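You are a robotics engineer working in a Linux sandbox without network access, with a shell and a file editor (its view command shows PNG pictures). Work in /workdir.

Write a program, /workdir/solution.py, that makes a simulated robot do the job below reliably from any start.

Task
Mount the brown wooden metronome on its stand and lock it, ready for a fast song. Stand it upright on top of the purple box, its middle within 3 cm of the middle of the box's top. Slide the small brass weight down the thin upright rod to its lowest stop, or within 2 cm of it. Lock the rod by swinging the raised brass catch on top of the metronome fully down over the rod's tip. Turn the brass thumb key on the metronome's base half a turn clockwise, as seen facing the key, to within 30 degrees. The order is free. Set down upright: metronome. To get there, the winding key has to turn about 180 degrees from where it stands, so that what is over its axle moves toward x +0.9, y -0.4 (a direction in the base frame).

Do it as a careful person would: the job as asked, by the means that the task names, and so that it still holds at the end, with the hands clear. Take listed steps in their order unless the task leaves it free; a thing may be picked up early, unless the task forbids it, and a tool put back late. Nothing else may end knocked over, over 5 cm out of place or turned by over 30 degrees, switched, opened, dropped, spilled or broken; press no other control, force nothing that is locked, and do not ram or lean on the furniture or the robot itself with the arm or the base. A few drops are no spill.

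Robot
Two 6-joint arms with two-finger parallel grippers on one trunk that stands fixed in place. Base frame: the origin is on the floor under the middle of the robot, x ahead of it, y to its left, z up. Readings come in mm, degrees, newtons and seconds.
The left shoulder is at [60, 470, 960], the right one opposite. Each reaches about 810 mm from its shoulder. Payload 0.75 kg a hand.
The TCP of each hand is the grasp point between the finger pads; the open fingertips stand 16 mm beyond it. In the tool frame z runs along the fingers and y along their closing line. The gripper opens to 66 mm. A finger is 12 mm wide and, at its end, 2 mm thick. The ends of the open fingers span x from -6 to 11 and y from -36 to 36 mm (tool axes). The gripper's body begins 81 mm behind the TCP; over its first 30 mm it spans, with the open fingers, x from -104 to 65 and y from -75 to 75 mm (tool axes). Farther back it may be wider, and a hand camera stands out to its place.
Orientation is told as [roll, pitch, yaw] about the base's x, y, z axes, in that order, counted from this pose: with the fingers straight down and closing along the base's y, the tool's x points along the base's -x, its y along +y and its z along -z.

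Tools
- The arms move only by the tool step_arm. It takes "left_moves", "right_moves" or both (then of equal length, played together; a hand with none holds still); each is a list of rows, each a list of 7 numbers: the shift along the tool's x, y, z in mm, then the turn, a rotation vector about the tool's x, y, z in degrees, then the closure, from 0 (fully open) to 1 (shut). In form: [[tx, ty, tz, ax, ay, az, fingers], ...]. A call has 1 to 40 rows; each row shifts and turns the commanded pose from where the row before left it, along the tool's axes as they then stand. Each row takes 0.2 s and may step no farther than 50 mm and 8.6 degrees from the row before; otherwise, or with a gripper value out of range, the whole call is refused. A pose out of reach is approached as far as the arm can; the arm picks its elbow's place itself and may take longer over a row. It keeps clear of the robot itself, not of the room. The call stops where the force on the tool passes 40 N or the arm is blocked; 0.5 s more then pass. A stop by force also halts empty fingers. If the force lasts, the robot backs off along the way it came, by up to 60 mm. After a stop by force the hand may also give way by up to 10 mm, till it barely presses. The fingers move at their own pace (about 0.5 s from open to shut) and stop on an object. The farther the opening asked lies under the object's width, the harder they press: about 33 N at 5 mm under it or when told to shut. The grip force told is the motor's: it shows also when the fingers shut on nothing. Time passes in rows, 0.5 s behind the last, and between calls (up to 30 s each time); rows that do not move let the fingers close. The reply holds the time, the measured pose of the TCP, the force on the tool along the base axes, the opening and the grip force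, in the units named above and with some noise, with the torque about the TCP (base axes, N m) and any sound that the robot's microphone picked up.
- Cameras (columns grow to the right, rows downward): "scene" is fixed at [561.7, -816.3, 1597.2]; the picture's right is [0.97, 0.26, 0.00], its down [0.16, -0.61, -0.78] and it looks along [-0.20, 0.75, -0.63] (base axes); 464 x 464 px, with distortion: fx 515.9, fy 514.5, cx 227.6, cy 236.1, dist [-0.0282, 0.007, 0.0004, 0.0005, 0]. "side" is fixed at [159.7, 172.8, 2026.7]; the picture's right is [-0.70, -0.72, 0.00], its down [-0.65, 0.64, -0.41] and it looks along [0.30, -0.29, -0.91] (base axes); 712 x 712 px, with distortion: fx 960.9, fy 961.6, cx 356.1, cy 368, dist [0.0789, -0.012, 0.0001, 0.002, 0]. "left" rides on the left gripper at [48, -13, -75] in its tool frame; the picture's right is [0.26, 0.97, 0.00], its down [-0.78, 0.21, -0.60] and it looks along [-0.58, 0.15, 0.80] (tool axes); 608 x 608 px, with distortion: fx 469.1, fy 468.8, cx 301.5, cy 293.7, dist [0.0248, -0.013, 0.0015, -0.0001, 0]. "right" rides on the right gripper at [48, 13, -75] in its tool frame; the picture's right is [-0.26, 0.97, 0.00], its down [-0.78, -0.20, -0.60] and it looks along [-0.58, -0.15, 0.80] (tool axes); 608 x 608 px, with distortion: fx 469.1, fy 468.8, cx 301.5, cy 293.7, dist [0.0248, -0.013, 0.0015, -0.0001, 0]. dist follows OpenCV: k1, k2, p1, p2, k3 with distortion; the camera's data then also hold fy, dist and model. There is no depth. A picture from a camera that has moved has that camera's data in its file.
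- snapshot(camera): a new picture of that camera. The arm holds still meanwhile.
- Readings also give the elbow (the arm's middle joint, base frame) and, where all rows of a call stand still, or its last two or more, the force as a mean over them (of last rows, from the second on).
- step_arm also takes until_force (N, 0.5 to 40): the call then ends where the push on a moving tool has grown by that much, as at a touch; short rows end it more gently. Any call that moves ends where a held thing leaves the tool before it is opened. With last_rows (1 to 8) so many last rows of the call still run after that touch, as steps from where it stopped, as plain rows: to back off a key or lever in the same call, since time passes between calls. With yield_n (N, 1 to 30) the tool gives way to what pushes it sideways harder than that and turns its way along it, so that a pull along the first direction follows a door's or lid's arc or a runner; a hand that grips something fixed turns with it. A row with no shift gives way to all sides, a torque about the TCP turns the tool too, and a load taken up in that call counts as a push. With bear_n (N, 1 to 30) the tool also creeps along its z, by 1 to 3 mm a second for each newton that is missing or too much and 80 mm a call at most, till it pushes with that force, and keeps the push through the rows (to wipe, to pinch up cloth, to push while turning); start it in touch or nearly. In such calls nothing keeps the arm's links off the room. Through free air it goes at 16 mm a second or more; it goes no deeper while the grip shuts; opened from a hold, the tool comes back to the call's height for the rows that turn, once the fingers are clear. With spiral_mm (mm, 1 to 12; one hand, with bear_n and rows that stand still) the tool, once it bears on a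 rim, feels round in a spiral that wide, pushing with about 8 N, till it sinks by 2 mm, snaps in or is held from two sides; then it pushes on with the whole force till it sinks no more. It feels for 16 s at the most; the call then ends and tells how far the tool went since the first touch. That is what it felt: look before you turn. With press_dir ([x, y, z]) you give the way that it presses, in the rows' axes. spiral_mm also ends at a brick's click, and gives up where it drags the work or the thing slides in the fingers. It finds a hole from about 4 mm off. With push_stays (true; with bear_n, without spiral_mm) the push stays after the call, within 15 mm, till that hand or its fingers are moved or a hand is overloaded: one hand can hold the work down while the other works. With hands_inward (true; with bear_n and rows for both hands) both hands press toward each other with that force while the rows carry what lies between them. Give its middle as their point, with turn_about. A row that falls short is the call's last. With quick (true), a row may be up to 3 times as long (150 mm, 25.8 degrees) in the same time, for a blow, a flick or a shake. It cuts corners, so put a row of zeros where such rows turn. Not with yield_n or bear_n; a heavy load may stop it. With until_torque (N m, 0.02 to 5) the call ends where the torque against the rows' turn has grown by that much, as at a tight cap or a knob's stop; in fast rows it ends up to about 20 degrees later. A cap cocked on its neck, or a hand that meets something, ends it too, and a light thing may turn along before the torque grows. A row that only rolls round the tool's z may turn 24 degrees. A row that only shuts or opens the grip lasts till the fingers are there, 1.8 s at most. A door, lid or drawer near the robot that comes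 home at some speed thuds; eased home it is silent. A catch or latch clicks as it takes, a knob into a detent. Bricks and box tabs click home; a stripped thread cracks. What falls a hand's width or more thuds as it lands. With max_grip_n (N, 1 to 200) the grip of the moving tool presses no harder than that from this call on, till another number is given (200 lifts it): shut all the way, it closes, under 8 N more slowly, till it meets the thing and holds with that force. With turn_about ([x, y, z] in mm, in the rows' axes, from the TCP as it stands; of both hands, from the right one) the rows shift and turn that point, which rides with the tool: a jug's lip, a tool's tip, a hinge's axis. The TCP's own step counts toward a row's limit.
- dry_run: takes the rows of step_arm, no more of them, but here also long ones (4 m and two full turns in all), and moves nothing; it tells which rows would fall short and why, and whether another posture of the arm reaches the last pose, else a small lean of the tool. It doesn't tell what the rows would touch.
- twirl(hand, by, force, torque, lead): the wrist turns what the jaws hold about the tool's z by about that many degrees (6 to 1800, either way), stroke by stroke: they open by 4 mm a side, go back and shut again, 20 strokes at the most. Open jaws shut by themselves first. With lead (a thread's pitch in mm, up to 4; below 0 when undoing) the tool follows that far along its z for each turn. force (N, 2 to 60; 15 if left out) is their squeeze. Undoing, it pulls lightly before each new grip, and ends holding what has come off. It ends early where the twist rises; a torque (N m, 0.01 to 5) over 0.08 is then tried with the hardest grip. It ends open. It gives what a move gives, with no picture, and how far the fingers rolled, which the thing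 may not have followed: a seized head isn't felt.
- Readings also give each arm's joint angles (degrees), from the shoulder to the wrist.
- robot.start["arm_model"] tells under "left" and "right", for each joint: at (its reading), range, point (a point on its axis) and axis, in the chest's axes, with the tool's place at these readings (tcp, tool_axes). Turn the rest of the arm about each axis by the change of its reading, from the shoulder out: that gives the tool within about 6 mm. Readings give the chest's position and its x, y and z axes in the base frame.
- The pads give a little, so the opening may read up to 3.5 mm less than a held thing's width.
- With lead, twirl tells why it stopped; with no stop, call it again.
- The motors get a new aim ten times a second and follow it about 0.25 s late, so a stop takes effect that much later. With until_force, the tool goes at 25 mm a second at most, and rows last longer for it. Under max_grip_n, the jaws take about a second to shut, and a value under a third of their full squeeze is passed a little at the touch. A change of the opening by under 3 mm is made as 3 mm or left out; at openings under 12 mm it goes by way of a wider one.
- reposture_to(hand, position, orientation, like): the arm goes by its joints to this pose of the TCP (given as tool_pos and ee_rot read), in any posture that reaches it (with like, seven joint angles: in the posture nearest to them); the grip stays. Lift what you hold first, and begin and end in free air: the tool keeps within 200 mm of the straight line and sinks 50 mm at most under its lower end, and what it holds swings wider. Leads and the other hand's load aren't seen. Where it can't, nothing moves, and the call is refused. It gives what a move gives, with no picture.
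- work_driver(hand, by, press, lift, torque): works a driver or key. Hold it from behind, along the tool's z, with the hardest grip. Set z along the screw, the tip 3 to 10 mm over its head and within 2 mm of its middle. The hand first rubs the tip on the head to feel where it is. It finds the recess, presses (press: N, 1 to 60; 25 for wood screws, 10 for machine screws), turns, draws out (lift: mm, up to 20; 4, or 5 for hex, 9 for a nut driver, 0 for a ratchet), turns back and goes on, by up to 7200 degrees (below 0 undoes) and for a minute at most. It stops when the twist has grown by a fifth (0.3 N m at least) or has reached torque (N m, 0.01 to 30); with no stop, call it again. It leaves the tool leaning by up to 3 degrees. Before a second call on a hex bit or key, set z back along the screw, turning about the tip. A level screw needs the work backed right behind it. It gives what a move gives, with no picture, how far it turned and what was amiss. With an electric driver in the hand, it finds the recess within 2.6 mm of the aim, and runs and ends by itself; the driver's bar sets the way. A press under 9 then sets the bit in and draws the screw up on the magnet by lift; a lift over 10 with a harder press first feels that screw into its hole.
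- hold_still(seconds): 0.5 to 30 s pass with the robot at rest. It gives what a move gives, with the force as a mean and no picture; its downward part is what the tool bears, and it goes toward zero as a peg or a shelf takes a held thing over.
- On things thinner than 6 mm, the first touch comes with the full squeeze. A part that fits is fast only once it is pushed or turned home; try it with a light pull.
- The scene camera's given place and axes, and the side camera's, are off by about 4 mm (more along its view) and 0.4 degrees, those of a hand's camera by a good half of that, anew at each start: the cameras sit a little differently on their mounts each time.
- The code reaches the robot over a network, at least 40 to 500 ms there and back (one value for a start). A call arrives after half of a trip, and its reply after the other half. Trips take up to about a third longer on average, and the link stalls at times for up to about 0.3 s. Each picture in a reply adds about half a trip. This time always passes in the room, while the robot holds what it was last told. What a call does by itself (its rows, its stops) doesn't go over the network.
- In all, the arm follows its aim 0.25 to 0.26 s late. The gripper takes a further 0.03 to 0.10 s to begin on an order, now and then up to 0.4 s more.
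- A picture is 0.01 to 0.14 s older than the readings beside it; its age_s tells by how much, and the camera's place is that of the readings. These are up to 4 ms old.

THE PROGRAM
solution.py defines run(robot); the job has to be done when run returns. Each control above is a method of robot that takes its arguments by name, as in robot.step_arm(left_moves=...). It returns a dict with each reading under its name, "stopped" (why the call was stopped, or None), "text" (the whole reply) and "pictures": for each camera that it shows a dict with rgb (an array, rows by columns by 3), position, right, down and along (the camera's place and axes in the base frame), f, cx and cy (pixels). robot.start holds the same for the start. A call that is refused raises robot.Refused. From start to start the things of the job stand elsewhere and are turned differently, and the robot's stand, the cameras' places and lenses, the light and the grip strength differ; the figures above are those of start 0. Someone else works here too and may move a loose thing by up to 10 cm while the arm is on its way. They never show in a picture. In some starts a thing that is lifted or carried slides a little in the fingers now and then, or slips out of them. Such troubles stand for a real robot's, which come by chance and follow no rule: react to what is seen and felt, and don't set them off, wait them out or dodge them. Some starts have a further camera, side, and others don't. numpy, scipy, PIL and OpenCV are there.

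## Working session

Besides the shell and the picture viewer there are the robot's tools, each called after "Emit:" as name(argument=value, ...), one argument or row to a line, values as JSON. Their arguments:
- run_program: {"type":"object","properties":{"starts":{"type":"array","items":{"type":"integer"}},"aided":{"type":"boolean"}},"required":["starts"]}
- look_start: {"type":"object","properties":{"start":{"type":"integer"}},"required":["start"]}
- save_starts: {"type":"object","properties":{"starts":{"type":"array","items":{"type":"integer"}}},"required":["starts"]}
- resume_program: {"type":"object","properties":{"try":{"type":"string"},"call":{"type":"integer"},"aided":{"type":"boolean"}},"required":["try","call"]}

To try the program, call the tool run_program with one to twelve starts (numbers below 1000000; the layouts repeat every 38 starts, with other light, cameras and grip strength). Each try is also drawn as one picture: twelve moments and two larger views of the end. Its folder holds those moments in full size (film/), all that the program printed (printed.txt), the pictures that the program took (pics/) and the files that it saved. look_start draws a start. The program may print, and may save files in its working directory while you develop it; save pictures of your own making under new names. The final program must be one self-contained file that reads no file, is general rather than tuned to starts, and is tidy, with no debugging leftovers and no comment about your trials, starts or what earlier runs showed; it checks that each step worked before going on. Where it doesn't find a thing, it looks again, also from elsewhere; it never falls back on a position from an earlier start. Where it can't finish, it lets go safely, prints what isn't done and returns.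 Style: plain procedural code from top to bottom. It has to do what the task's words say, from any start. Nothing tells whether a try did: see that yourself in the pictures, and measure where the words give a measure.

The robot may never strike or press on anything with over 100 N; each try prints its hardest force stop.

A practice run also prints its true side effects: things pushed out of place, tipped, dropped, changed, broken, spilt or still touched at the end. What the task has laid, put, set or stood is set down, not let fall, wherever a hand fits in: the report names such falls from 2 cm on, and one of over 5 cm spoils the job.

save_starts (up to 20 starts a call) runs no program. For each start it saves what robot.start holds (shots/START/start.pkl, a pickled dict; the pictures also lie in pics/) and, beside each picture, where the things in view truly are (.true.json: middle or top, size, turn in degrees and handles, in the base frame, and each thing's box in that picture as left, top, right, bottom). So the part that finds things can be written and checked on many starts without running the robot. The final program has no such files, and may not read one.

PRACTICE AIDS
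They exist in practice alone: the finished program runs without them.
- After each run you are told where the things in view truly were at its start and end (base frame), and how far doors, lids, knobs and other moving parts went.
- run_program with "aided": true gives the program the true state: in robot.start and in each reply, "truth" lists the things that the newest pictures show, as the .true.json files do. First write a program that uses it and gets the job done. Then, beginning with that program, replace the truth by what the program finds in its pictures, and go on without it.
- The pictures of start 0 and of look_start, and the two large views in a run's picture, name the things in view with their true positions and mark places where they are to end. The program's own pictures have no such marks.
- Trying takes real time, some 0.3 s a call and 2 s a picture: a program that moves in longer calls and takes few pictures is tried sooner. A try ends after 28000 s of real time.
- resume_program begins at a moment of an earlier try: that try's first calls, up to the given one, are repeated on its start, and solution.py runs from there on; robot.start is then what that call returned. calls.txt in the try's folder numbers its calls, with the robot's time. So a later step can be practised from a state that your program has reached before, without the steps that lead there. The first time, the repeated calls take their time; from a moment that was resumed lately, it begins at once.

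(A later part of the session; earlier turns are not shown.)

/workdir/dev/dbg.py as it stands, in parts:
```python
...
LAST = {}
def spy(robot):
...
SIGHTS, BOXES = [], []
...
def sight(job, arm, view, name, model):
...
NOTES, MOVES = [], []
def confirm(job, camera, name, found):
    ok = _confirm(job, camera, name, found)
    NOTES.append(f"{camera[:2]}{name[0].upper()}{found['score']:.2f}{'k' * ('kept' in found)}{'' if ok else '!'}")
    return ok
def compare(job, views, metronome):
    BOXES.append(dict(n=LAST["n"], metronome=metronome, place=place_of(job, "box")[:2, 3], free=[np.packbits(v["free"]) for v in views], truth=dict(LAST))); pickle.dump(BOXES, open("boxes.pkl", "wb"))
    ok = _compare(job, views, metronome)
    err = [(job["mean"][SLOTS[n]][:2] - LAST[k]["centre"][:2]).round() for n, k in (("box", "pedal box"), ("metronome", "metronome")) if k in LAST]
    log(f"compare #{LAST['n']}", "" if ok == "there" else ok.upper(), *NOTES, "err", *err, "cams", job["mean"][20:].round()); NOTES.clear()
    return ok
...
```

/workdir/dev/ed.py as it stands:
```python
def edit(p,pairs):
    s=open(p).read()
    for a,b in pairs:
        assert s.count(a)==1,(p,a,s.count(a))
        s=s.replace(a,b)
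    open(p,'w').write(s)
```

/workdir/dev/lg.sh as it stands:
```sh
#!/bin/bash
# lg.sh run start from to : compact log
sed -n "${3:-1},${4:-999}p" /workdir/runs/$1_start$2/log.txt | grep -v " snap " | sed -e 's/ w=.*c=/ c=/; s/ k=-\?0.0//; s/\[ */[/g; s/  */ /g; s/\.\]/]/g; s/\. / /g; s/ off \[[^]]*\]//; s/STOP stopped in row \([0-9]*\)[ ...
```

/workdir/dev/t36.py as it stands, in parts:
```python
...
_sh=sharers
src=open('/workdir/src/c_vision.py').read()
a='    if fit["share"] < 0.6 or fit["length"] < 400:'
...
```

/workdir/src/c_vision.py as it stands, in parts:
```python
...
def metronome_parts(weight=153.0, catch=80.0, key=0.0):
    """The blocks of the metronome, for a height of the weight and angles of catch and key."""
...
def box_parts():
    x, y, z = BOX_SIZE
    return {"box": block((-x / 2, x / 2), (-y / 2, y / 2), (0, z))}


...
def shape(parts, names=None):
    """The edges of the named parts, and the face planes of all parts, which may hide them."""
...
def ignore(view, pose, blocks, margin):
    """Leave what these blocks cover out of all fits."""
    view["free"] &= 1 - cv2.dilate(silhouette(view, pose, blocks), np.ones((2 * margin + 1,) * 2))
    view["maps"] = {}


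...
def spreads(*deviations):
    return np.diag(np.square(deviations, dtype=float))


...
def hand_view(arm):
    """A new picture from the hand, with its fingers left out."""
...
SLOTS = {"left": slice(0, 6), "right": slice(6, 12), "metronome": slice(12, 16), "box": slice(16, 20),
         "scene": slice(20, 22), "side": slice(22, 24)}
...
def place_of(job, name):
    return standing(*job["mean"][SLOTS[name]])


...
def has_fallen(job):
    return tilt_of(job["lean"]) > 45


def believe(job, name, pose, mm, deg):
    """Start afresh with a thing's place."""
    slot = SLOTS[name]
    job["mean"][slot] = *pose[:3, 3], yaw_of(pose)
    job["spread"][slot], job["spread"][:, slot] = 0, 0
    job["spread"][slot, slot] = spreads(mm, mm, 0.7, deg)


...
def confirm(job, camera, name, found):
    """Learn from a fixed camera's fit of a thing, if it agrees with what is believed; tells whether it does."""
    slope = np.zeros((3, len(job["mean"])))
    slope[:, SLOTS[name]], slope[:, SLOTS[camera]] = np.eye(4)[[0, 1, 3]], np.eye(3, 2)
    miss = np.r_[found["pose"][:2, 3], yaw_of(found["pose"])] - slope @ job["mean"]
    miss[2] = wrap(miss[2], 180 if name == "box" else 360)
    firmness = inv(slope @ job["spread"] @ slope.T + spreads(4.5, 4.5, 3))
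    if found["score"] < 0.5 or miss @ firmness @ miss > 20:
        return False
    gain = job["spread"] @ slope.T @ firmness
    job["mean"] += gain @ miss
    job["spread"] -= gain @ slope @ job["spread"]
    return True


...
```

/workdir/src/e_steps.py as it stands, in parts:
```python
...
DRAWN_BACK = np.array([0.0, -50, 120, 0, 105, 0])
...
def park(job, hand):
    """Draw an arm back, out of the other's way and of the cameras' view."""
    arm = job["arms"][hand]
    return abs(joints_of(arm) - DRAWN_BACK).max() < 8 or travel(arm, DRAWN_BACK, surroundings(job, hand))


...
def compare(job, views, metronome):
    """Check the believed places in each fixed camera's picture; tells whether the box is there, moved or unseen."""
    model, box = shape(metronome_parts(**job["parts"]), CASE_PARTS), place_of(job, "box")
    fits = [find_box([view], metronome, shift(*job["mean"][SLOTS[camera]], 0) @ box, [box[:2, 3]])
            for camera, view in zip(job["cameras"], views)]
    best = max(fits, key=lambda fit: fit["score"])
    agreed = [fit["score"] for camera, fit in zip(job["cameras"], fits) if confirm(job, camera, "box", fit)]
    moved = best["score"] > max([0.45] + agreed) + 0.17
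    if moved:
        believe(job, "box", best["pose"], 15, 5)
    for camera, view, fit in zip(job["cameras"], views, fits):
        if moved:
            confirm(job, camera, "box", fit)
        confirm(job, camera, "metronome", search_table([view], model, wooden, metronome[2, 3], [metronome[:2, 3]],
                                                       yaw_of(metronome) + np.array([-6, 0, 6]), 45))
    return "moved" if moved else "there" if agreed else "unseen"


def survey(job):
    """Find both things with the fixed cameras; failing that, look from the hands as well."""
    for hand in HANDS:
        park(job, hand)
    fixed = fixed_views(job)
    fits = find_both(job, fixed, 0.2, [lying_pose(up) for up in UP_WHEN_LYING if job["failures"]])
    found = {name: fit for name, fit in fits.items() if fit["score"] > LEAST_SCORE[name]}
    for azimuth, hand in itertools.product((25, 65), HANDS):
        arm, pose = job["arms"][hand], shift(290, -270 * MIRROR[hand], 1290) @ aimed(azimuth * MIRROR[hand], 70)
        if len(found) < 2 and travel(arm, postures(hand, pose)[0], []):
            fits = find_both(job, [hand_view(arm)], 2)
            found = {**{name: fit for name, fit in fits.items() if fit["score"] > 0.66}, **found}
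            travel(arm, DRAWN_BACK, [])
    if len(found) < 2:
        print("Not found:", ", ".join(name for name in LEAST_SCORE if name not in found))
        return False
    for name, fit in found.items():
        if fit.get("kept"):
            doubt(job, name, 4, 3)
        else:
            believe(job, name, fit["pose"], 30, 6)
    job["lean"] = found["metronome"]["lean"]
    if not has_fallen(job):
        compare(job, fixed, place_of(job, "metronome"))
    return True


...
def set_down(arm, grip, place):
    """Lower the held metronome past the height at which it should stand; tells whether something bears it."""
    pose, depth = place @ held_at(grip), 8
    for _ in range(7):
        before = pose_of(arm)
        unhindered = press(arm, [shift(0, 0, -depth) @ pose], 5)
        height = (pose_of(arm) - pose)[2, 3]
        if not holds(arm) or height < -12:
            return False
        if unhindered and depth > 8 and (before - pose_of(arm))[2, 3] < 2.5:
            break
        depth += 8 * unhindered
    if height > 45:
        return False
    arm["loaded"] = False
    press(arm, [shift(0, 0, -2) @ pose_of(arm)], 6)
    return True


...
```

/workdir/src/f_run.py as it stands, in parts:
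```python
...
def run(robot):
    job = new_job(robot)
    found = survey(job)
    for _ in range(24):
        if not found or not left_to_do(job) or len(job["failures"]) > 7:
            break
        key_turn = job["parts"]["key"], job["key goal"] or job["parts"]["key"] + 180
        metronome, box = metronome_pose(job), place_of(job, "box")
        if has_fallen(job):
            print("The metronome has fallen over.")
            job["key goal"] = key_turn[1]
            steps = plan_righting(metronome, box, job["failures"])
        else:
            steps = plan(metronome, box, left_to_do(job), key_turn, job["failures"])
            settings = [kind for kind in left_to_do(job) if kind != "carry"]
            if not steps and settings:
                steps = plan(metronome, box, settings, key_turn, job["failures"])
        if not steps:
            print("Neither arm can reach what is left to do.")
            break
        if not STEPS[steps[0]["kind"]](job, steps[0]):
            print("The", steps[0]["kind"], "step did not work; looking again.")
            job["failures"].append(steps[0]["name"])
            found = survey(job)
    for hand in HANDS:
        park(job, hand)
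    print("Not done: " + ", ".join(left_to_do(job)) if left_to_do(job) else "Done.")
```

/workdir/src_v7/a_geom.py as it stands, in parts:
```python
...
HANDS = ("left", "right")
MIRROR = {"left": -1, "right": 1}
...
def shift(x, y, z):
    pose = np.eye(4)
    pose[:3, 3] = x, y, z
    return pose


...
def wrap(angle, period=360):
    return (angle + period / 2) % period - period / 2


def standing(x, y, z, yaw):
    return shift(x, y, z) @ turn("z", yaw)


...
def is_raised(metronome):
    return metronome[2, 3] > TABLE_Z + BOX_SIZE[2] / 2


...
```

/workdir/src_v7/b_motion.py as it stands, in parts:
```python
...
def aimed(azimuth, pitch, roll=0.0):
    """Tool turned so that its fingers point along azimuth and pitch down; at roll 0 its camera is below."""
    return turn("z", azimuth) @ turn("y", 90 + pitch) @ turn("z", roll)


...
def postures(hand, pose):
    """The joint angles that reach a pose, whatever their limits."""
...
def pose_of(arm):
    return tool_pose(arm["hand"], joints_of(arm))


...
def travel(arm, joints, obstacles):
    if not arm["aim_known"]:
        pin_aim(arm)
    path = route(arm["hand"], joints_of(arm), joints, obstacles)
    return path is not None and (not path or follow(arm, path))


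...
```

Emit:
run_program(
  starts=[254,224,255,230,145,148,256,271],
  aided=true,
)

```text
start 254: the program ran to its end; ended at 207 s after 79 calls; force stops 0; side effects: none; picture: runs/045_start254/film.png
truly, at the start (base frame, mm): metronome middle [471.0, -83.0, 993.0], turned -9.0 degrees; pedal box middle [482.0, 84.0, 912.0], turned 7.0 degrees; metronome weight middle [467.0, -111.0, 1033.0], slid to 45.0 (shut 0.0, open 90.0); metronome catch middle [468.0, -99.0, 1119.0], turned to 80.0 degrees (shut 0.0, open 80.0); winding key middle [486.0, -149.0, 910.0], turned to -0.0 degrees (shut 0.0, open 360.0); metronome pendulum middle [467.0, -110.0, 1018.0], turned to 0.0 degrees (shut -28.0, open 28.0)
truly, at the end (base frame, mm): metronome middle [480.0, 111.0, 1057.0], turned -22.0 degrees; pedal box middle [482.0, 89.0, 912.0], turned 6.0 degrees; metronome weight middle [469.0, 85.0, 1053.0], slid to -0.0 (shut 0.0, open 90.0); metronome catch middle [470.0, 86.0, 1164.0], turned to -0.0 degrees (shut 0.0, open 80.0); winding key middle [479.0, 44.0, 975.0], turned to 180.3 degrees (shut 0.0, open 360.0)
truly, parts that move: metronome weight slides from 0 (shut) to 90 (open) mm: 45 at the start, -0 to 45 on the way, -0 at the end; metronome catch turns from 0 (shut) to 80 (open) degrees: 80 at the start, -0 to 80 on the way, -0 at the end; winding key turns from 0 (shut) to 360 (open) degrees: -0 at the start, -0.1 to 180.3 on the way, 180.3 at the end; metronome pendulum turns from -28 (shut) to 28 (open) degrees: 0 at the start, 0 to 0.4 on the way, 0.4 at the end
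The catch step did not work; looking again.
Done.

start 224: the program ran to its end; ended at 201 s after 79 calls; force stops 0; side effects: none; picture: runs/045_start224/film.png
truly, at the start (base frame, mm): metronome middle [384.0, -115.0, 993.0], turned -116.0 degrees; pedal box middle [431.0, 95.0, 912.0], turned 43.0 degrees; metronome weight middle [359.0, -103.0, 1033.0], slid to 45.0 (shut 0.0, open 90.0); metronome catch middle [369.0, -108.0, 1119.0], turned to 80.0 degrees (shut 0.0, open 80.0); winding key middle [317.0, -110.0, 910.0], turned to -0.0 degrees (shut 0.0, open 360.0); metronome pendulum middle [360.0, -103.0, 1018.0], turned to 0.0 degrees (shut -28.0, open 28.0)
truly, at the end (base frame, mm): metronome middle [432.0, 91.0, 1057.0], turned -43.0 degrees; pedal box middle [431.0, 95.0, 912.0], turned 43.0 degrees; metronome weight middle [413.0, 70.0, 1053.0], slid to -0.0 (shut 0.0, open 90.0); metronome catch middle [413.0, 71.0, 1164.0], turned to -0.0 degrees (shut 0.0, open 80.0); winding key middle [408.0, 28.0, 975.0], turned to 179.6 degrees (shut 0.0, open 360.0)
truly, parts that move: metronome weight slides from 0 (shut) to 90 (open) mm: 45 at the start, -0 to 45 on the way, -0 at the end; metronome catch turns from 0 (shut) to 80 (open) degrees: 80 at the start, -0 to 80 on the way, -0 at the end; winding key turns from 0 (shut) to 360 (open) degrees: -0 at the start, -0.3 to 179.6 on the way, 179.6 at the end; metronome pendulum turns from -28 (shut) to 28 (open) degrees: 0 at the start, -0.3 to 0.4 on the way, 0.4 at the end
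The catch step did not work; looking again.
Done.

start 255: the program ran to its end; ended at 219 s after 85 calls; force stops 0; side effects: none; picture: runs/045_start255/film.png
truly, at the start (base frame, mm): metronome middle [541.0, 50.0, 993.0], turned -39.0 degrees; pedal box middle [497.0, 204.0, 912.0], turned 91.0 degrees; metronome weight middle [523.0, 28.0, 1033.0], slid to 45.0 (shut 0.0, open 90.0); metronome catch middle [531.0, 37.0, 1119.0], turned to 80.0 degrees (shut 0.0, open 80.0); winding key middle [521.0, -14.0, 910.0], turned to -0.0 degrees (shut 0.0, open 360.0)
truly, at the end (base frame, mm): metronome middle [497.0, 202.0, 1057.0], turned -50.0 degrees; pedal box middle [497.0, 204.0, 912.0], turned 91.0 degrees; metronome weight middle [475.0, 183.0, 1053.0], slid to -0.0 (shut 0.0, open 90.0); metronome catch middle [476.0, 184.0, 1164.0], turned to -0.0 degrees (shut 0.0, open 80.0); winding key middle [465.0, 143.0, 975.0], turned to 184.4 degrees (shut 0.0, open 360.0); metronome pendulum middle [476.0, 184.0, 1083.0], turned to 0.4 degrees (shut -28.0, open 28.0)
truly, parts that move: metronome weight slides from 0 (shut) to 90 (open) mm: 45 at the start, -0 to 45 on the way, -0 at the end; metronome catch turns from 0 (shut) to 80 (open) degrees: 80 at the start, -0 to 80 on the way, -0 at the end; winding key turns from 0 (shut) to 360 (open) degrees: -0 at the start, -0 to 184.4 on the way, 184.4 at the end; metronome pendulum turns from -28 (shut) to 28 (open) degrees: 0 at the start, -0.1 to 0.4 on the way, 0.4 at the end
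The catch step did not work; looking again.
Done.

start 230: the program ran to its end; ended at 296 s after 115 calls; force stops 0; side effects: none; picture: runs/045_start230/film.png
truly, at the start (base frame, mm): metronome middle [459.0, 6.0, 993.0], turned -99.0 degrees; pedal box middle [625.0, -15.0, 912.0], turned 19.0 degrees; metronome weight middle [431.0, 10.0, 1033.0], slid to 45.0 (shut 0.0, open 90.0); metronome catch middle [443.0, 9.0, 1119.0], turned to 80.0 degrees (shut 0.0, open 80.0); winding key middle [394.0, -9.0, 910.0], turned to -0.0 degrees (shut 0.0, open 360.0)
truly, at the end (base frame, mm): metronome middle [639.0, -49.0, 1057.0], turned -70.0 degrees; pedal box middle [625.0, -15.0, 912.0], turned 19.0 degrees; metronome weight middle [612.0, -59.0, 1053.0], slid to -0.0 (shut 0.0, open 90.0); metronome catch middle [613.0, -58.0, 1164.0], turned to -0.0 degrees (shut 0.0, open 80.0); winding key middle [588.0, -94.0, 975.0], turned to 179.8 degrees (shut 0.0, open 360.0)
truly, parts that move: metronome weight slides from 0 (shut) to 90 (open) mm: 45 at the start, -0 to 45 on the way, -0 at the end; metronome catch turns from 0 (shut) to 80 (open) degrees: 80 at the start, -0 to 80 on the way, -0 at the end; winding key turns from 0 (shut) to 360 (open) degrees: -0 at the start, -0 to 179.8 on the way, 179.8 at the end; metronome pendulum turns from -28 (shut) to 28 (open) degrees: 0 at the start, -0.4 to 0.4 on the way, 0.4 at the end
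The catch step did not work; looking again.
The metronome slipped from the hand.
The carry step did not work; looking again.
Done.

start 145: the program ran to its end; ended at 368 s after 130 calls; force stops 0; side effects: none; picture: runs/045_start145/film.png
truly, at the start (base frame, mm): metronome middle [505.0, -20.0, 993.0], turned 25.0 degrees; pedal box middle [550.0, 382.0, 912.0], turned -178.0 degrees; metronome weight middle [517.0, -45.0, 1033.0], slid to 45.0 (shut 0.0, open 90.0); metronome catch middle [512.0, -35.0, 1119.0], turned to 80.0 degrees (shut 0.0, open 80.0); winding key middle [554.0, -66.0, 910.0], turned to -0.0 degrees (shut 0.0, open 360.0)
truly, at the end (base frame, mm): metronome middle [547.0, 371.0, 1057.0], turned -81.0 degrees; pedal box middle [550.0, 382.0, 912.0], turned -178.0 degrees; metronome weight middle [520.0, 366.0, 1053.0], slid to -0.0 (shut 0.0, open 90.0); metronome catch middle [521.0, 367.0, 1164.0], turned to -0.0 degrees (shut 0.0, open 80.0); winding key middle [490.0, 337.0, 975.0], turned to 179.5 degrees (shut 0.0, open 360.0); metronome pendulum middle [521.0, 366.0, 1083.0], turned to 0.4 degrees (shut -28.0, open 28.0)
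truly, parts that move: metronome weight slides from 0 (shut) to 90 (open) mm: 45 at the start, -0 to 45 on the way, -0 at the end; metronome catch turns from 0 (shut) to 80 (open) degrees: 80 at the start, -0 to 80 on the way, -0 at the end; winding key turns from 0 (shut) to 360 (open) degrees: -0 at the start, -0.1 to 179.5 on the way, 179.5 at the end; metronome pendulum turns from -28 (shut) to 28 (open) degrees: 0 at the start, -0.4 to 0.4 on the way, 0.4 at the end
The catch step did not work; looking again.
Done.

start 148: the program ran to its end; ended at 205 s after 85 calls; force stops 4, the hardest at 40 N; side effects: none; picture: runs/045_start148/film.png
truly, at the start (base frame, mm): metronome middle [384.0, -115.0, 993.0], turned -116.0 degrees; pedal box middle [431.0, 95.0, 912.0], turned 43.0 degrees; metronome weight middle [359.0, -103.0, 1033.0], slid to 45.0 (shut 0.0, open 90.0); metronome catch middle [369.0, -108.0, 1119.0], turned to 80.0 degrees (shut 0.0, open 80.0); winding key middle [317.0, -110.0, 910.0], turned to -0.0 degrees (shut 0.0, open 360.0); metronome pendulum middle [360.0, -103.0, 1018.0], turned to 0.0 degrees (shut -28.0, open 28.0)
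truly, at the end (base frame, mm): metronome middle [445.0, 99.0, 1057.0], turned -57.0 degrees; pedal box middle [431.0, 95.0, 912.0], turned 43.0 degrees; metronome weight middle [421.0, 84.0, 1053.0], slid to -0.0 (shut 0.0, open 90.0); metronome catch middle [422.0, 84.0, 1164.0], turned to -0.0 degrees (shut 0.0, open 80.0); winding key middle [406.0, 44.0, 975.0], turned to 180.4 degrees (shut 0.0, open 360.0)
truly, parts that move: metronome weight slides from 0 (shut) to 90 (open) mm: 45 at the start, -0 to 45 on the way, -0 at the end; metronome catch turns from 0 (shut) to 80 (open) degrees: 80 at the start, -0 to 80 on the way, -0 at the end; winding key turns from 0 (shut) to 360 (open) degrees: -0 at the start, -0 to 180.4 on the way, 180.4 at the end; metronome pendulum turns from -28 (shut) to 28 (open) degrees: 0 at the start, -0.1 to 0.4 on the way, 0.4 at the end
The catch step did not work; looking again.
Done.

start 256: the program ran to its end; ended at 221 s after 87 calls; force stops 3, the hardest at 40 N; side effects: none; picture: runs/045_start256/film.png
truly, at the start (base frame, mm): metronome middle [373.0, 37.0, 993.0], turned -137.0 degrees; pedal box middle [677.0, 83.0, 912.0], turned 167.0 degrees; metronome weight middle [354.0, 58.0, 1033.0], slid to 45.0 (shut 0.0, open 90.0); metronome catch middle [362.0, 49.0, 1119.0], turned to 80.0 degrees (shut 0.0, open 80.0); winding key middle [312.0, 66.0, 910.0], turned to -0.0 degrees (shut 0.0, open 360.0); metronome pendulum middle [355.0, 57.0, 1018.0], turned to 0.0 degrees (shut -28.0, open 28.0)
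truly, at the end (base frame, mm): metronome middle [687.0, 76.0, 1057.0], turned -137.0 degrees; pedal box middle [677.0, 83.0, 912.0], turned 167.0 degrees; metronome weight middle [667.0, 96.0, 1053.0], slid to -0.0 (shut 0.0, open 90.0); metronome catch middle [668.0, 95.0, 1164.0], turned to -0.0 degrees (shut 0.0, open 80.0); winding key middle [626.0, 104.0, 975.0], turned to 175.0 degrees (shut 0.0, open 360.0)
truly, parts that move: metronome weight slides from 0 (shut) to 90 (open) mm: 45 at the start, -0 to 45 on the way, -0 at the end; metronome catch turns from 0 (shut) to 80 (open) degrees: 80 at the start, -0 to 80 on the way, -0 at the end; winding key turns from 0 (shut) to 360 (open) degrees: -0 at the start, -3.8 to 175 on the way, 175 at the end; metronome pendulum turns from -28 (shut) to 28 (open) degrees: 0 at the start, -0.4 to 0.4 on the way, 0.4 at the end
The catch step did not work; looking again.
Done.

start 271: the program ran to its end; ended at 233 s after 82 calls; force stops 0; side effects: none; picture: runs/045_start271/film.png
truly, at the start (base frame, mm): metronome middle [382.0, -125.0, 993.0], turned -108.0 degrees; pedal box middle [609.0, -24.0, 912.0], turned -67.0 degrees; metronome weight middle [355.0, -116.0, 1033.0], slid to 45.0 (shut 0.0, open 90.0); metronome catch middle [366.0, -120.0, 1119.0], turned to 80.0 degrees (shut 0.0, open 80.0); winding key middle [315.0, -130.0, 910.0], turned to -0.0 degrees (shut 0.0, open 360.0); metronome pendulum middle [356.0, -117.0, 1018.0], turned to 0.0 degrees (shut -28.0, open 28.0)
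truly, at the end (base frame, mm): metronome middle [609.0, -16.0, 1057.0], turned -61.0 degrees; pedal box middle [609.0, -24.0, 912.0], turned -67.0 degrees; metronome weight middle [585.0, -30.0, 1053.0], slid to -0.0 (shut 0.0, open 90.0); metronome catch middle [586.0, -29.0, 1164.0], turned to -0.0 degrees (shut 0.0, open 80.0); winding key middle [567.0, -68.0, 975.0], turned to 180.1 degrees (shut 0.0, open 360.0)
truly, parts that move: metronome weight slides from 0 (shut) to 90 (open) mm: 45 at the start, -0 to 45 on the way, -0 at the end; metronome catch turns from 0 (shut) to 80 (open) degrees: 80 at the start, -0 to 80 on the way, -0 at the end; winding key turns from 0 (shut) to 360 (open) degrees: -0 at the start, -0 to 180.1 on the way, 180.1 at the end; metronome pendulum turns from -28 (shut) to 28 (open) degrees: 0 at the start, 0 to 0.4 on the way, 0.4 at the end
The catch step did not work; looking again.
Done.
```

```bash
cd /workdir && for s in 230 254 148; do echo "== $s"; W=170 dev/lg.sh 045 $s | grep -v "^ #\|^gauge" ; done; W=150 dev/lg.sh 045 148 | grep STOP;  W=150 dev/lg.sh 045 256 | grep STOP
```

```text
== 230
SURVEY 0.2 metronome 0.82 [457 10 880] -102 box 0.74 [636 -38 880] 16 up [0 0 1] | M [459 6 993] y-99 t0 B [625 -15] c=80.0
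compare #5 scB0.59k scM0.83 err [11 -21] [-1 5] cams [0 0 0 0]
PLAN EMU metronome [-82 37 0 -10]
PLAN catch:l40@0(1.0) | M [459 6 993] y-99 t0 B [625 -15] c=80.0
sight #7 0.51/889 FAILED
SURVEY 0.2 metronome 0.82 [457 10 880] -101 box 0.62 [637 -36 880] 18 up [0 0 1] | M [459 6 993] y-99 t0 B [625 -15] c=80.0 p=0.0
compare #9 scB0.62k scM0.83 err [11 -21] [-2 4] cams [0 0 0 0]
PLAN catch:l20@0(0.9) | M [459 6 993] y-99 t0 B [625 -15] c=80.0 p=0.0
sight #11 0.93/1527 change [-10.7 6.4 -14.6 -2.5 -1.8 3.2] at [463 9 880 -99]
sight #13 0.87/1268 change [-0.3 -0.6 0.3 -0.1 -0.1 0.1] at [462 9 880 -99]
sight #20 0.85/1241 change [-0.4 1.8 2.1 0.1 -0.1 -0.4] at [464 10 880 -99]
PLAN carry:l10@0->tab[464 10]-84(0.9) carry:r0@0->box[640 -37]-69(0.8) weight:r10@0(0.9) key:r0@0(1.0) | M [459 6 993] y-99 t0 B [625 -15] c=-0.0 p=-0.0
sight #23 0.89/1583 change [0.4 -0.2 -0.6 -0.2 -0.1 0.3] at [463 11 880 -99]
sight #25 0.88/1898 change [-0 0.4 -0 -0.1 -0 0.4] at [463 11 880 -99]
compare #26 scB0.91k scM0.62 err [12 -15] [3 3] cams [-3 1 0 0]
held True slide 0 mark -111 zerr -0.4 room 42
held True slide 0 mark -111 zerr 0.3 room 49
compare #32 scB0.91k scM0.47! err [11 -11] [2 5] cams [-3 1 0 0]
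set_down True dz 0.6
sight #39 0.85/1647 change [-0 -7.2 1.9 0.4 -0.2 -0.7] at [464 10 880 -85]
compare #40 scB0.91k scM0.75 err [10 -8] [2 3] cams [-3 1 0 0]
PLAN carry:r0@0->box[635 -23]-71(0.7) weight:r10@0(0.9) key:r0@0(1.0) | M [462 6 993] y-85 t0 B [625 -15] c=-0.0 p=-0.1
PLAN EMU box [-41 -80 0 7]
sight #43 0.87/1348 change [-24.4 1.3 -0.7 0.4 -0.5 3.9] at [467 12 880 -85]
sight #45 0.83/1721 change [-0.1 0.1 0.2 0 0 0.5] at [467 11 880 -85]
compare #46 MOVED scB0.69! scB0.69 scM0.74 err [17 -20] [4 4] cams [-5 -1 0 0]
SURVEY 0.2 metronome 0.74 [462 11 880] -84 box 0.62 [637 -36 880] 18 up [0 0 1] | M [462 6 993] y-85 t0 B [625 -15] c=-0.0 p=-0.1
compare #49 scB0.62k scM0.73 err [17 -20] [8 3] cams [-5 -1 0 0]
PLAN carry:r0@0->box[642 -35]-68(0.8) weight:r10@0(0.9) key:r0@0(1.0) | M [462 6 993] y-85 t0 B [625 -15] c=-0.0 p=-0.1
sight #51 0.87/1433 change [-1.5 -2.9 0.4 0 -0.1 -2 ] at [467 10 880 -85]
sight #53 0.83/1719 change [-0.4 -0.5 0 -0 0 0.4] at [467 11 880 -85]
compare #54 scB0.68k scM0.75 err [17 -20] [5 4] cams [-5 -1 0 0]
held False slide 0 mark -112 zerr 49.1 room 44
SURVEY 0.2 metronome 0.74 [461 5 880] -87 box 0.71 [637 -36 880] 18 up [0 0 1] | M [457 3 993] y-87 t0 B [625 -15] c=-0.0 p=-0.4
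compare #64 scB0.71k scM0.73 err [17 -20] [10 2] cams [-5 -1 0 0]
PLAN carry:r0@0->box[642 -35]-71(0.4) weight:r10@0(0.9) key:r0@0(1.0) | M [457 3 993] y-87 t0 B [625 -15] c=-0.0 p=-0.4
sight #66 0.84/1455 change [-1.5 -4.5 -0.3 0 0 -1.2] at [463 6 880 -87]
sight #68 0.78/1600 change [-0.7 -0 0.8 -0.1 0 -0.6] at [463 7 880 -87]
compare #69 scB0.63k scM0.78 err [17 -20] [6 3] cams [-5 -1 0 0]
held True slide 0 mark -110 zerr -0.4 room 47
held True slide 0 mark -110 zerr 2.1 room -101
compare #77 scB0.59k scM0.80 err [17 -20] [6 6] cams [-5 -1 0 0]
set_down True dz 2.4
sight #84 0.82/1335 change [-0.3 -7.5 2.6 0.4 0 -1.4] at [642 -39 945 -72]
compare #85 UNSEEN scB0.40k! scM0.76 err [18 -20] [8 4] cams [-6 -1 0 0]
PLAN weight:r10@0(0.9) key:r0@0(1.0) | M [635 -44 1057] y-70 t0 B [625 -15] c=-0.0 p=-0.4
sight #87 0.81/1367 change [-0.5 -0.3 -0.2 0 -0 0.1] at [642 -40 945 -72]
sight #89 0.81/1658 change [-0.8 -0.1 0.5 0.1 -0.1 -0 ] at [642 -40 945 -72]
sight #96 0.76/1388 change [-0.8 -1.1 1.2 0.2 0.1 3.1] at [641 -40 945 -69]
PLAN key:r0@0(1.0) | M [635 -44 1057] y-70 t0 B [625 -15] c=-0.0 p=0.4
sight #98 0.82/1662 change [0.3 -0 1.1 0.2 0 -0.3] at [641 -40 945 -69]
sight #100 0.81/1802 change [-0.2 -0.4 1 0.2 -0 0.1] at [641 -39 945 -69]
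sight #109 0.90/777 change [5.8 1 0.1 0.1 0.2 -0.7] at [644 -43 945 -70]
PLAN weight:r10@0(0.9) | M [639 -49 1057] y-70 t0 B [625 -15] c=-0.0 k=179.8 p=0.4
sight #111 0.84/1545 change [1.2 -0.5 1 0.1 0.1 0.7] at [643 -44 945 -69]
sight #113 0.81/1657 change [0.3 -0.8 0.4 0.1 0 0.6] at [643 -44 945 -69]
END | M [639 -49 1057] y-70 t0 B [625 -15] c=-0.0 k=179.8 p=0.4
== 254
SURVEY 0.2 metronome 0.88 [469 -76 880] -9 box 0.58 [478 119 880] 8 up [0 0 1] | M [471 -83 993] y-9 t0 B [482 84] c=80.0 p=0.0
compare #5 scB0.58k scM0.87 err [-4 38] [-1 5] cams [0 0 0 0]
PLAN EMU metronome [63 -64 0 10]
PLAN catch:r40@-45(0.8) | M [471 -83 993] y-9 t0 B [482 84] c=80.0 p=0.0
sight #7 0.37/1082 FAILED
SURVEY 0.2 metronome 0.88 [469 -75 880] -9 box 0.59 [478 120 880] 8 up [0 0 1] | M [471 -83 993] y-9 t0 B [482 84] c=80.0 p=0.0
compare #9 scB0.60k scM0.87 err [-4 37] [-2 9] cams [0 0 0 0]
PLAN catch:r30@0(0.9) | M [471 -83 993] y-9 t0 B [482 84] c=80.0 p=0.0
sight #11 0.89/1722 change [6.1 -8.4 -0.6 -0.7 0 -0 ] at [470 -78 880 -9]
sight #13 0.81/1245 change [-1.9 0.9 -2.1 0.3 0.1 0.6] at [469 -79 880 -8]
sight #20 0.86/1167 change [-0.2 0.5 -0.9 -0.1 -0 -0 ] at [469 -79 880 -9]
PLAN carry:r0@0->box[478 116]-24(0.7) weight:r20@0(0.8) key:r0@0(1.0) | M [471 -83 993] y-9 t0 B [482 84] c=-0.0 p=-0.0
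PLAN EMU box [-88 21 0 -13]
sight #23 0.93/1559 change [-3.5 -3.2 6.5 1.2 0.3 0.6] at [468 -81 880 -8]
sight #25 0.87/1670 change [0.8 -0.3 1.5 0.1 -0 -0 ] at [469 -80 880 -8]
compare #26 UNSEEN scB0.58! scM0.85 err [-92 54] [-2 2] cams [-0 4 0 0]
SURVEY 0.2 metronome 0.86 [470 -78 880] -9 box 0.57 [478 119 880] 8 up [0 0 1] | M [471 -83 993] y-9 t0 B [482 84] c=-0.0 p=-0.0
compare #29 scB0.58k scM0.86 err [-4 32] [-1 1] cams [0 4 0 0]
PLAN carry:r0@0->box[478 116]-24(0.7) weight:r20@0(0.8) key:r0@0(1.0) | M [471 -83 993] y-9 t0 B [482 84] c=-0.0 p=-0.0
sight #31 0.93/1453 change [-0 0.2 1.3 0.1 0.1 1.1] at [470 -82 880 -8]
sight #33 0.88/1724 change [-0.1 0.4 0.5 0 -0 0 ] at [470 -81 880 -8]
compare #34 scB0.58k scM0.82 err [-3 32] [-0 2] cams [-1 4 0 0]
held True slide 0 mark -110 zerr 1.0 room 35
held True slide 0.2 mark -110 zerr -0.3 room -116
compare #40 scB0.81k scM0.83 err [-3 29] [-1 7] cams [-1 4 0 0]
set_down True dz -0.8
sight #47 0.88/1425 change [0.1 -6.9 1.8 0.2 -0.1 0.4] at [477 112 945 -24]
compare #48 scB0.65k scM0.78 err [-3 27] [1 5] cams [-1 5 0 0]
PLAN weight:r20@0(0.8) key:r0@0(1.0) | M [477 107 1057] y-25 t0 B [482 84] c=-0.0 p=0.2
sight #50 0.88/1558 change [-1 -0.6 -1.4 -0.1 -0 0.3] at [478 112 945 -24]
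sight #52 0.83/1738 change [-0.7 -0.5 0.2 0 -0.1 0.3] at [478 111 945 -24]
sight #60 0.81/1584 change [-0.5 -2.5 -1.3 -0.2 0 1.2] at [477 110 945 -23]
PLAN key:r0@0(1.0) | M [477 107 1057] y-25 t0 B [482 84] c=-0.0 p=0.4
sight #62 0.81/1608 change [-0.3 3 -3.3 -0.6 -0.1 0.4] at [477 111 945 -22]
sight #64 0.78/1567 change [-1.7 2.2 -2 -0.3 0.1 0.4] at [477 111 945 -22]
sight #73 0.85/713 change [4.3 2.5 -0.9 -0.1 0.1 0.6] at [480 112 945 -21]
PLAN weight:r10@0(0.9) | M [480 111 1057] y-22 t0 B [482 89] c=-0.0 k=180.3 p=0.4
sight #75 0.88/1445 change [-1.4 1.2 -0.4 -0 0.1 0.9] at [480 113 945 -21]
sight #77 0.82/1683 change [-0.7 0.1 -1.1 -0.1 0.1 0.4] at [480 113 945 -20]
END | M [480 111 1057] y-22 t0 B [482 89] c=-0.0 k=180.3 p=0.4
== 148
SURVEY 0.2 metronome 0.81 [377 -115 880] -115 box 0.90 [424 95 880] 44 up [0 0 1] | M [384 -115 993] y-116 t0 B [431 95] c=80.0 p=0.0
compare #5 scB0.89k scM0.81 err [-7 -0] [-7 0] cams [0 0 0 0]
PLAN EMU metronome [-86 -25 0 -2]
PLAN catch:r40@45(0.8) | M [384 -115 993] y-116 t0 B [431 95] c=80.0 p=0.0
sight #7 0.45/1021 FAILED
SURVEY 0.2 metronome 0.81 [377 -115 880] -116 box 0.90 [424 95 880] 44 up [0 0 1] | M [384 -115 993] y-116 t0 B [431 95] c=80.0 p=0.0
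compare #9 scB0.90k scM0.81 err [-7 -0] [-7 -0] cams [-0 -0 0 0]
PLAN catch:r30@45(0.8) | M [384 -115 993] y-116 t0 B [431 95] c=80.0 p=0.0
sight #11 0.85/1880 change [-13.1 -3.1 5.1 0.3 0.8 0.8] at [381 -110 880 -116]
sight #13 0.77/1299 change [0.8 0.5 -1.1 -0 -0 -0.3] at [381 -110 880 -116]
sight #20 0.80/1156 change [0.1 0.3 -0.8 0 -0.1 -0.2] at [381 -110 880 -117]
PLAN carry:r20@0->box[427 99]-42(0.6) weight:r30@0(1.0) key:r0@0(1.0) | M [384 -115 993] y-116 t0 B [431 95] c=-0.0 p=0.0
PLAN EMU box [-67 -60 0 -1]
sight #23 0.87/1695 change [1.9 -0.6 2.2 0.5 0.3 0.4] at [380 -110 880 -116]
sight #25 0.86/1843 change [1.7 0.7 -0.4 -0.1 -0.1 0.2] at [380 -111 880 -116]
compare #26 MOVED scB0.84! scB0.84 scM0.88 err [-4 5] [-5 4] cams [-2 -4 0 0]
SURVEY 0.2 metronome 0.82 [377 -115 880] -116 box 0.89 [424 95 880] 44 up [0 0 1] | M [384 -115 993] y-116 t0 B [431 95] c=-0.0 p=0.0
compare #29 scB0.89k scM0.82 err [-4 4] [-4 4] cams [-2 -4 0 0]
PLAN carry:r20@0->box[427 99]-56(0.6) weight:r20@0(0.9) key:r0@0(1.0) | M [384 -115 993] y-116 t0 B [431 95] c=-0.0 p=0.0
sight #31 0.90/1638 change [-0.4 1.3 0.5 0 -0 0.9] at [381 -111 880 -115]
sight #33 0.88/1893 change [0.4 -0.2 1.1 -0.1 -0 0 ] at [381 -111 880 -115]
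compare #34 scB0.84k scM0.87 err [-3 5] [-4 4] cams [-3 -4 0 0]
held True slide 0 mark -109 zerr 2.0 room 80
held True slide 0 mark -109 zerr 1.6 room 58
held True slide 0 mark -109 zerr 2.2 room -103
compare #42 scB0.62k scM0.03! err [-3 5] [-5 6] cams [-3 -4 0 0]
set_down True dz 4.5
sight #53 0.85/1322 change [-0.6 -4.4 1.8 0.2 -0.1 -1.3] at [438 103 945 -57]
compare #54 UNSEEN scB0.00! scM0.53 err [-2 6] [-6 7] cams [-4 -5 0 0]
PLAN weight:r20@0(0.9) key:r0@0(1.0) | M [443 96 1057] y-57 t0 B [431 95] c=-0.0 p=-0.1
sight #57 0.88/1542 change [-0.6 -1 0.9 0.1 -0.1 0.2] at [436 102 945 -57]
sight #59 0.83/1842 change [0.8 0.6 2.1 0.2 -0 0.2] at [437 102 945 -57]
sight #66 0.78/1390 change [-0.8 -1.7 0.4 0.1 0.2 1.8] at [435 102 945 -55]
PLAN key:r0@0(1.0) | M [443 96 1057] y-57 t0 B [431 95] c=-0.0 p=0.4
sight #68 0.82/1650 change [-2.4 -0.6 0.2 0.2 -0 -0.5] at [435 102 945 -56]
sight #70 0.79/1541 change [-0.7 -0.7 0.7 0.2 -0 -0.2] at [435 102 945 -56]
sight #79 0.84/655 change [0 2.8 -0.7 0 0.2 -0.8] at [436 104 945 -56]
PLAN weight:r20@0(0.9) | M [445 99 1057] y-57 t0 B [431 95] c=-0.0 k=180.4 p=0.4
sight #81 0.81/1458 change [-0.7 -0 0.3 0 0.1 0.5] at [436 104 945 -56]
sight #83 0.78/1717 change [0.3 0.5 0.1 0 0 0.4] at [436 104 945 -56]
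END | M [445 99 1057] y-57 t0 B [431 95] c=-0.0 k=180.4 p=0.4
 #43 r 9r f=[-9 -23 -12] gap=47.3 z=1154 q=[66 30 54 -50 41 53] | M [434 91 1070] y-58 t1 B [431 95] c=-0.0 p=0.1 STOP4 force
 #44 r 7r f=[-6 -15 -9] gap=47.3 z=1154 q=[66 30 54 -51 40 55] | M [436 92 1070] y-58 t0 B [431 95] c=-0.0 p=0.1 STOP4 force
 #45 r 7r f=[-4 -12 -6] gap=47.3 z=1153 q=[66 30 55 -52 39 56] | M [436 92 1069] y-57 t0 B [431 95] c=-0.0 p=0.1 STOP4 force
 #46 r 7r f=[-5 -12 -8] gap=47.3 z=1150 q=[66 30 56 -53 38 56] | M [436 93 1066] y-57 t0 B [431 95] c=-0.0 p=0.1 STOP4 force
 #42 l 8r f=[-10 4 -3] gap=47.1 z=1143 q=[25 38 55 -81 -24 85] | M [686 75 1058] y-137 t1 B [677 83] c=-0.0 p=0.0 STOP5 force
 #43 l 4r f=[-7 4 -1] gap=47.1 z=1144 q=[25 38 56 -76 -24 80] | M [687 76 1058] y-137 t0 B [677 83] c=-0.0 p=0.0 STOP4 force
 #44 l 3r f=[-9 4 -2] gap=46.9 z=1144 q=[25 37 58 -72 -24 75] | M [686 77 1058] y-137 t1 B [677 83] c=-0.0 p=0.1 STOP3 force
```

```bash
cd /workdir && grep -n "#3[5-9] \|#4[0-9] \|#5[0-2] \|set_down" runs/045_start148/log.txt | cut -c1-260; grep -h "set_down" runs/0[2-4]*/log.txt | awk '{print $2, int($4/2)*2}' | sort | uniq -c | sort -k3 -n; grep -c "STOP.*force" runs/0[2-4]*/log.txt | grep -v ":0"
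```

```text
56:  #35 t=98.1 r 5r f=[ 2 13 -4] gap=66.0 z=1075 q=[ 76  25  79 -69  95 106] | M [ 384 -115  993] y-116 t0 B [431  95] w=45.0 c=-0.0 k=-0.0 p=0.0  
57:  #36 t=99.1 r 2r f=[ 3 18 -1] gap=66.0 z=1077 q=[ 76  24  79 -69  95 106] | M [ 384 -115  993] y-116 t0 B [431  95] w=45.0 c=-0.0 k=-0.0 p=0.0  
58:  #37 t=100.7 r 5r f=[ 5 21  0] gap=66.0 z=1076 q=[ 72  23  81 -70  91 106] | M [ 384 -115  993] y-116 t0 B [431  95] w=45.0 c=-0.0 k=-0.0 p=0.0  
59:  #38 t=102.5 r 2r f=[ 3 14  0] gap=47.3 z=1076 q=[ 72  23  81 -70  91 106] | M [ 384 -115  993] y-116 t0 B [431  95] w=45.0 c=-0.0 k=0.0 p=0.1  
60:  #39 t=104.1 r 5r f=[  1   2 -14] gap=47.3 z=1105 q=[ 72  22  77 -70  93 102] | M [ 384 -115 1021] y-116 t1 B [431  95] w=45.0 c=-0.0 k=0.0 p=0.1  
62:  #40 t=105.3 r 3r f=[ -6 -17  -9] gap=47.3 z=1115 q=[ 73  22  75 -71  88  98] | M [ 388  -94 1031] y-111 t0 B [431  95] w=44.9 c=-0.0 k=0.0 p=0.1  
64:  #41 t=109.7 r 19r f=[ -7 -12  -6] gap=47.3 z=1170 q=[ 66  30  51 -49  41  52] | M [ 435   94 1086] y-57 t0 B [431  95] w=44.9 c=-0.0 k=0.0 p=0.1  
66:  #42 snap scene
67:compare #42  scB0.62k scM0.03! err [-3.  5.] [-5.  6.] cams [-3. -4.  0.  0.]
68:  #43 t=112.0 r 9r f=[ -9 -23 -12] gap=47.3 z=1154 q=[ 66  30  54 -50  41  53] | M [ 434   91 1070] y-58 t1 B [431  95] w=44.9 c=-0.0 k=0.0 p=0.1 STOP stopped in row 4 (right hand): the force on the tool passed its limit at 40 N (the reading 
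69:  #44 t=113.2 r 7r f=[ -6 -15  -9] gap=47.3 z=1154 q=[ 66  30  54 -51  40  55] | M [ 436   92 1070] y-58 t0 B [431  95] w=44.9 c=-0.0 k=0.0 p=0.1 STOP stopped in row 4 (right hand): the force on the tool passed its limit at 40 N (the reading 
70:  #45 t=114.6 r 7r f=[ -4 -12  -6] gap=47.3 z=1153 q=[ 66  30  55 -52  39  56] | M [ 436   92 1069] y-57 t0 B [431  95] w=44.9 c=-0.0 k=0.0 p=0.1 STOP stopped in row 4 (right hand): the force on the tool passed its limit at 40 N (the reading 
71:  #46 t=115.9 r 7r f=[ -5 -12  -8] gap=47.3 z=1150 q=[ 66  30  56 -53  38  56] | M [ 436   93 1066] y-57 t0 B [431  95] w=44.9 c=-0.0 k=0.0 p=0.1 STOP stopped in row 4 (right hand): the force on the tool passed its limit at 40 N (the reading 
72:  #47 t=117.6 r 5r f=[ 7 16  3] gap=47.3 z=1142 q=[ 66  30  58 -56  37  60] | M [ 438   95 1059] y-57 t1 B [431  95] w=44.9 c=-0.0 k=-0.0 p=0.1  
73:  #48 t=119.2 r 5r f=[10 22  7] gap=47.3 z=1142 q=[ 66  30  59 -58  36  62] | M [ 440   96 1058] y-57 t1 B [431  95] w=44.9 c=-0.0 k=-0.0 p=0.1  
74:  #49 t=120.2 r 2r f=[ -4 -12  -7] gap=47.3 z=1143 q=[ 66  30  59 -59  35  62] | M [ 441   96 1060] y-57 t2 B [431  95] w=44.9 c=-0.0 k=-0.0 p=0.1  
75:set_down True dz 4.5
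76:  #50 t=121.4 r 2r f=[-2 -6 -4] gap=66.0 z=1145 q=[ 66  30  59 -60  35  63] | M [ 443   96 1057] y-57 t0 B [431  95] w=44.8 c=-0.0 k=-0.0 p=-0.1  
77:  #51 t=125.5 r 17r f=[ 6 17  1] gap=66.0 z=1120 q=[ 75   7  97 -81  38  93] | M [ 443   96 1057] y-57 t0 B [431  95] w=44.8 c=-0.0 k=-0.0 p=-0.1  
78:  #52 t=126.5 r 2r f=[ 6 16  1] gap=66.0 z=1120 q=[ 75   7  97 -81  38  93] | M [ 443   96 1057] y-57 t0 B [431  95] w=44.8 c=-0.0 k=-0.0 p=-0.1  
      1 False -28
      1 False -24
      3 True -4
      9 True -2
     62 True 0
     15 True 2
      1 True 4
      1 True 6
      2 True 8
      1 True 10
      1 False 14
      1 True 20
      1 True 22
      2 True 30
runs/029_start227/log.txt:1
runs/031_start230/log.txt:3
runs/031_start233/log.txt:3
runs/039_start253/log.txt:5
runs/045_start148/log.txt:4
runs/045_start256/log.txt:3
```

```bash
cd /workdir/dev && python - <<'PY'
from ed import edit
edit('/workdir/src/c_vision.py',[
('''def confirm(job, camera, name, found):
    """Learn from a fixed camera's fit of a thing, if it agrees with what is believed; tells whether it does."""
''','''def is_vague(job, name):
    return job["spread"].diagonal()[SLOTS[name]][:2].mean() > 12 ** 2


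def confirm(job, camera, name, found):
    """Learn from a fixed camera's fit of a thing, if it agrees with what is believed; tells whether it does.

    An unclear fit of the box counts for little, since it may lie on the print instead of on a hidden edge.
    """
'''),
('''    firmness = inv(slope @ job["spread"] @ slope.T + spreads(4.5, 4.5, 3))
    if found["score"] < 0.5 or miss @ firmness @ miss > 20:
        return False
    gain = job["spread"] @ slope.T @ firmness
''','''    spread = slope @ job["spread"] @ slope.T + spreads(4.5, 4.5, 3)
    if found["score"] < 0.5 or miss @ inv(spread) @ miss > 20:
        return False
    unclear = max(0, 0.82 - found["score"]) * (name == "box")
    gain = job["spread"] @ slope.T @ inv(spread + spreads(160 * unclear, 160 * unclear, 40 * unclear))
''')])
edit('/workdir/src/e_steps.py',[
('believe(job, "box", best["pose"], 15, 5)','believe(job, "box", best["pose"], 30, 6)'),
('''def survey(job):
''','''def overlook(arm, azimuth):
    """Raise the hand to where its camera overlooks the table along this azimuth."""
    pose = shift(290, -270 * MIRROR[arm["hand"]], 1290) @ aimed(azimuth, 70)
    return travel(arm, postures(arm["hand"], pose)[0], [])


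def inspect_box(job, arm):
    """Place the box by a hand's picture from above, and by the metronome in the same picture."""
    box = place_of(job, "box")
    if not overlook(arm, math.degrees(math.atan2(box[1, 3] + 270 * MIRROR[arm["hand"]], box[0, 3] - 290))):
        return
    view, parts = hand_view(arm), metronome_parts(**job["parts"])
    sight(job, arm, view, "metronome", shape(parts))
    ignore(view, place_of(job, "metronome"), parts.values(), 5)
    fit = find_box([view], None, box, [box[:2, 3]], 2)
    if fit["score"] > 0.7:
        believe(job, "box", fit["pose"], 30, 6)
        sight(job, arm, view, "box", shape(box_parts()))
    travel(arm, DRAWN_BACK, [])


def survey(job):
'''),
('''        arm, pose = job["arms"][hand], shift(290, -270 * MIRROR[hand], 1290) @ aimed(azimuth * MIRROR[hand], 70)
        if len(found) < 2 and travel(arm, postures(hand, pose)[0], []):
''','''        arm = job["arms"][hand]
        if len(found) < 2 and overlook(arm, azimuth * MIRROR[hand]):
'''),
('''    if not has_fallen(job):
        compare(job, fixed, place_of(job, "metronome"))
    return True
''','''    if has_fallen(job):
        return True
    metronome = place_of(job, "metronome")
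    compare(job, fixed, metronome)
    for hand in HANDS if place_of(job, "box")[1, 3] > metronome[1, 3] else HANDS[::-1]:
        if is_vague(job, "box") and not is_raised(metronome):
            inspect_box(job, job["arms"][hand])
    return True
'''),
('    for _ in range(7):\n        before = pose_of(arm)','    for _ in range(9):\n        before = pose_of(arm)'),
])
PY
cat > boxlook.py <<'PY'

_new_job5, _inspect_box = new_job, inspect_box
def new_job(robot):
    job = _new_job5(robot)
    job["cameras"] = ["scene"]
    return job
def berr(job):
    b, m = (job["mean"][SLOTS[n]][:2] - LAST[k]["centre"][:2] for n, k in (("box", "pedal box"), ("metronome", "metronome")))
    return f"box err {b.round()} met err {m.round()} rel {(b - m).round()} yaw {wrap(job['mean'][19] - LAST['pedal box']['yaw'], 180):.0f} std {np.sqrt(job['spread'].diagonal()[SLOTS['box']]).round(1)}"
def inspect_box(job, arm):
    print("before", arm["hand"], berr(job))
    _inspect_box(job, arm)
    print("after ", arm["hand"], berr(job))
_fb2 = find_box
def find_box(views, metronome, last, places, slop=0.2):
    f = _fb2(views, metronome, last, places, slop)
    if slop > 1: print("   hand fit", round(f["score"], 2), "kept" in f, f["pose"][:2, 3].round())
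    return f
def run(robot):
    spy(robot)
    job = new_job(robot)
    survey(job)
    print("survey", berr(job))
    if not any(s["name"] == "box" for s in SIGHTS):
        believe(job, "box", place_of(job, "box") @ standing(20, 20, 0, 0), 30, 6)
        inspect_box(job, job["arms"]["left" if job["mean"][17] > job["mean"][13] else "right"])
PY
cd .. && ./mk.sh dev/dbg.py dev/boxlook.py
```

```text
(no output)
```

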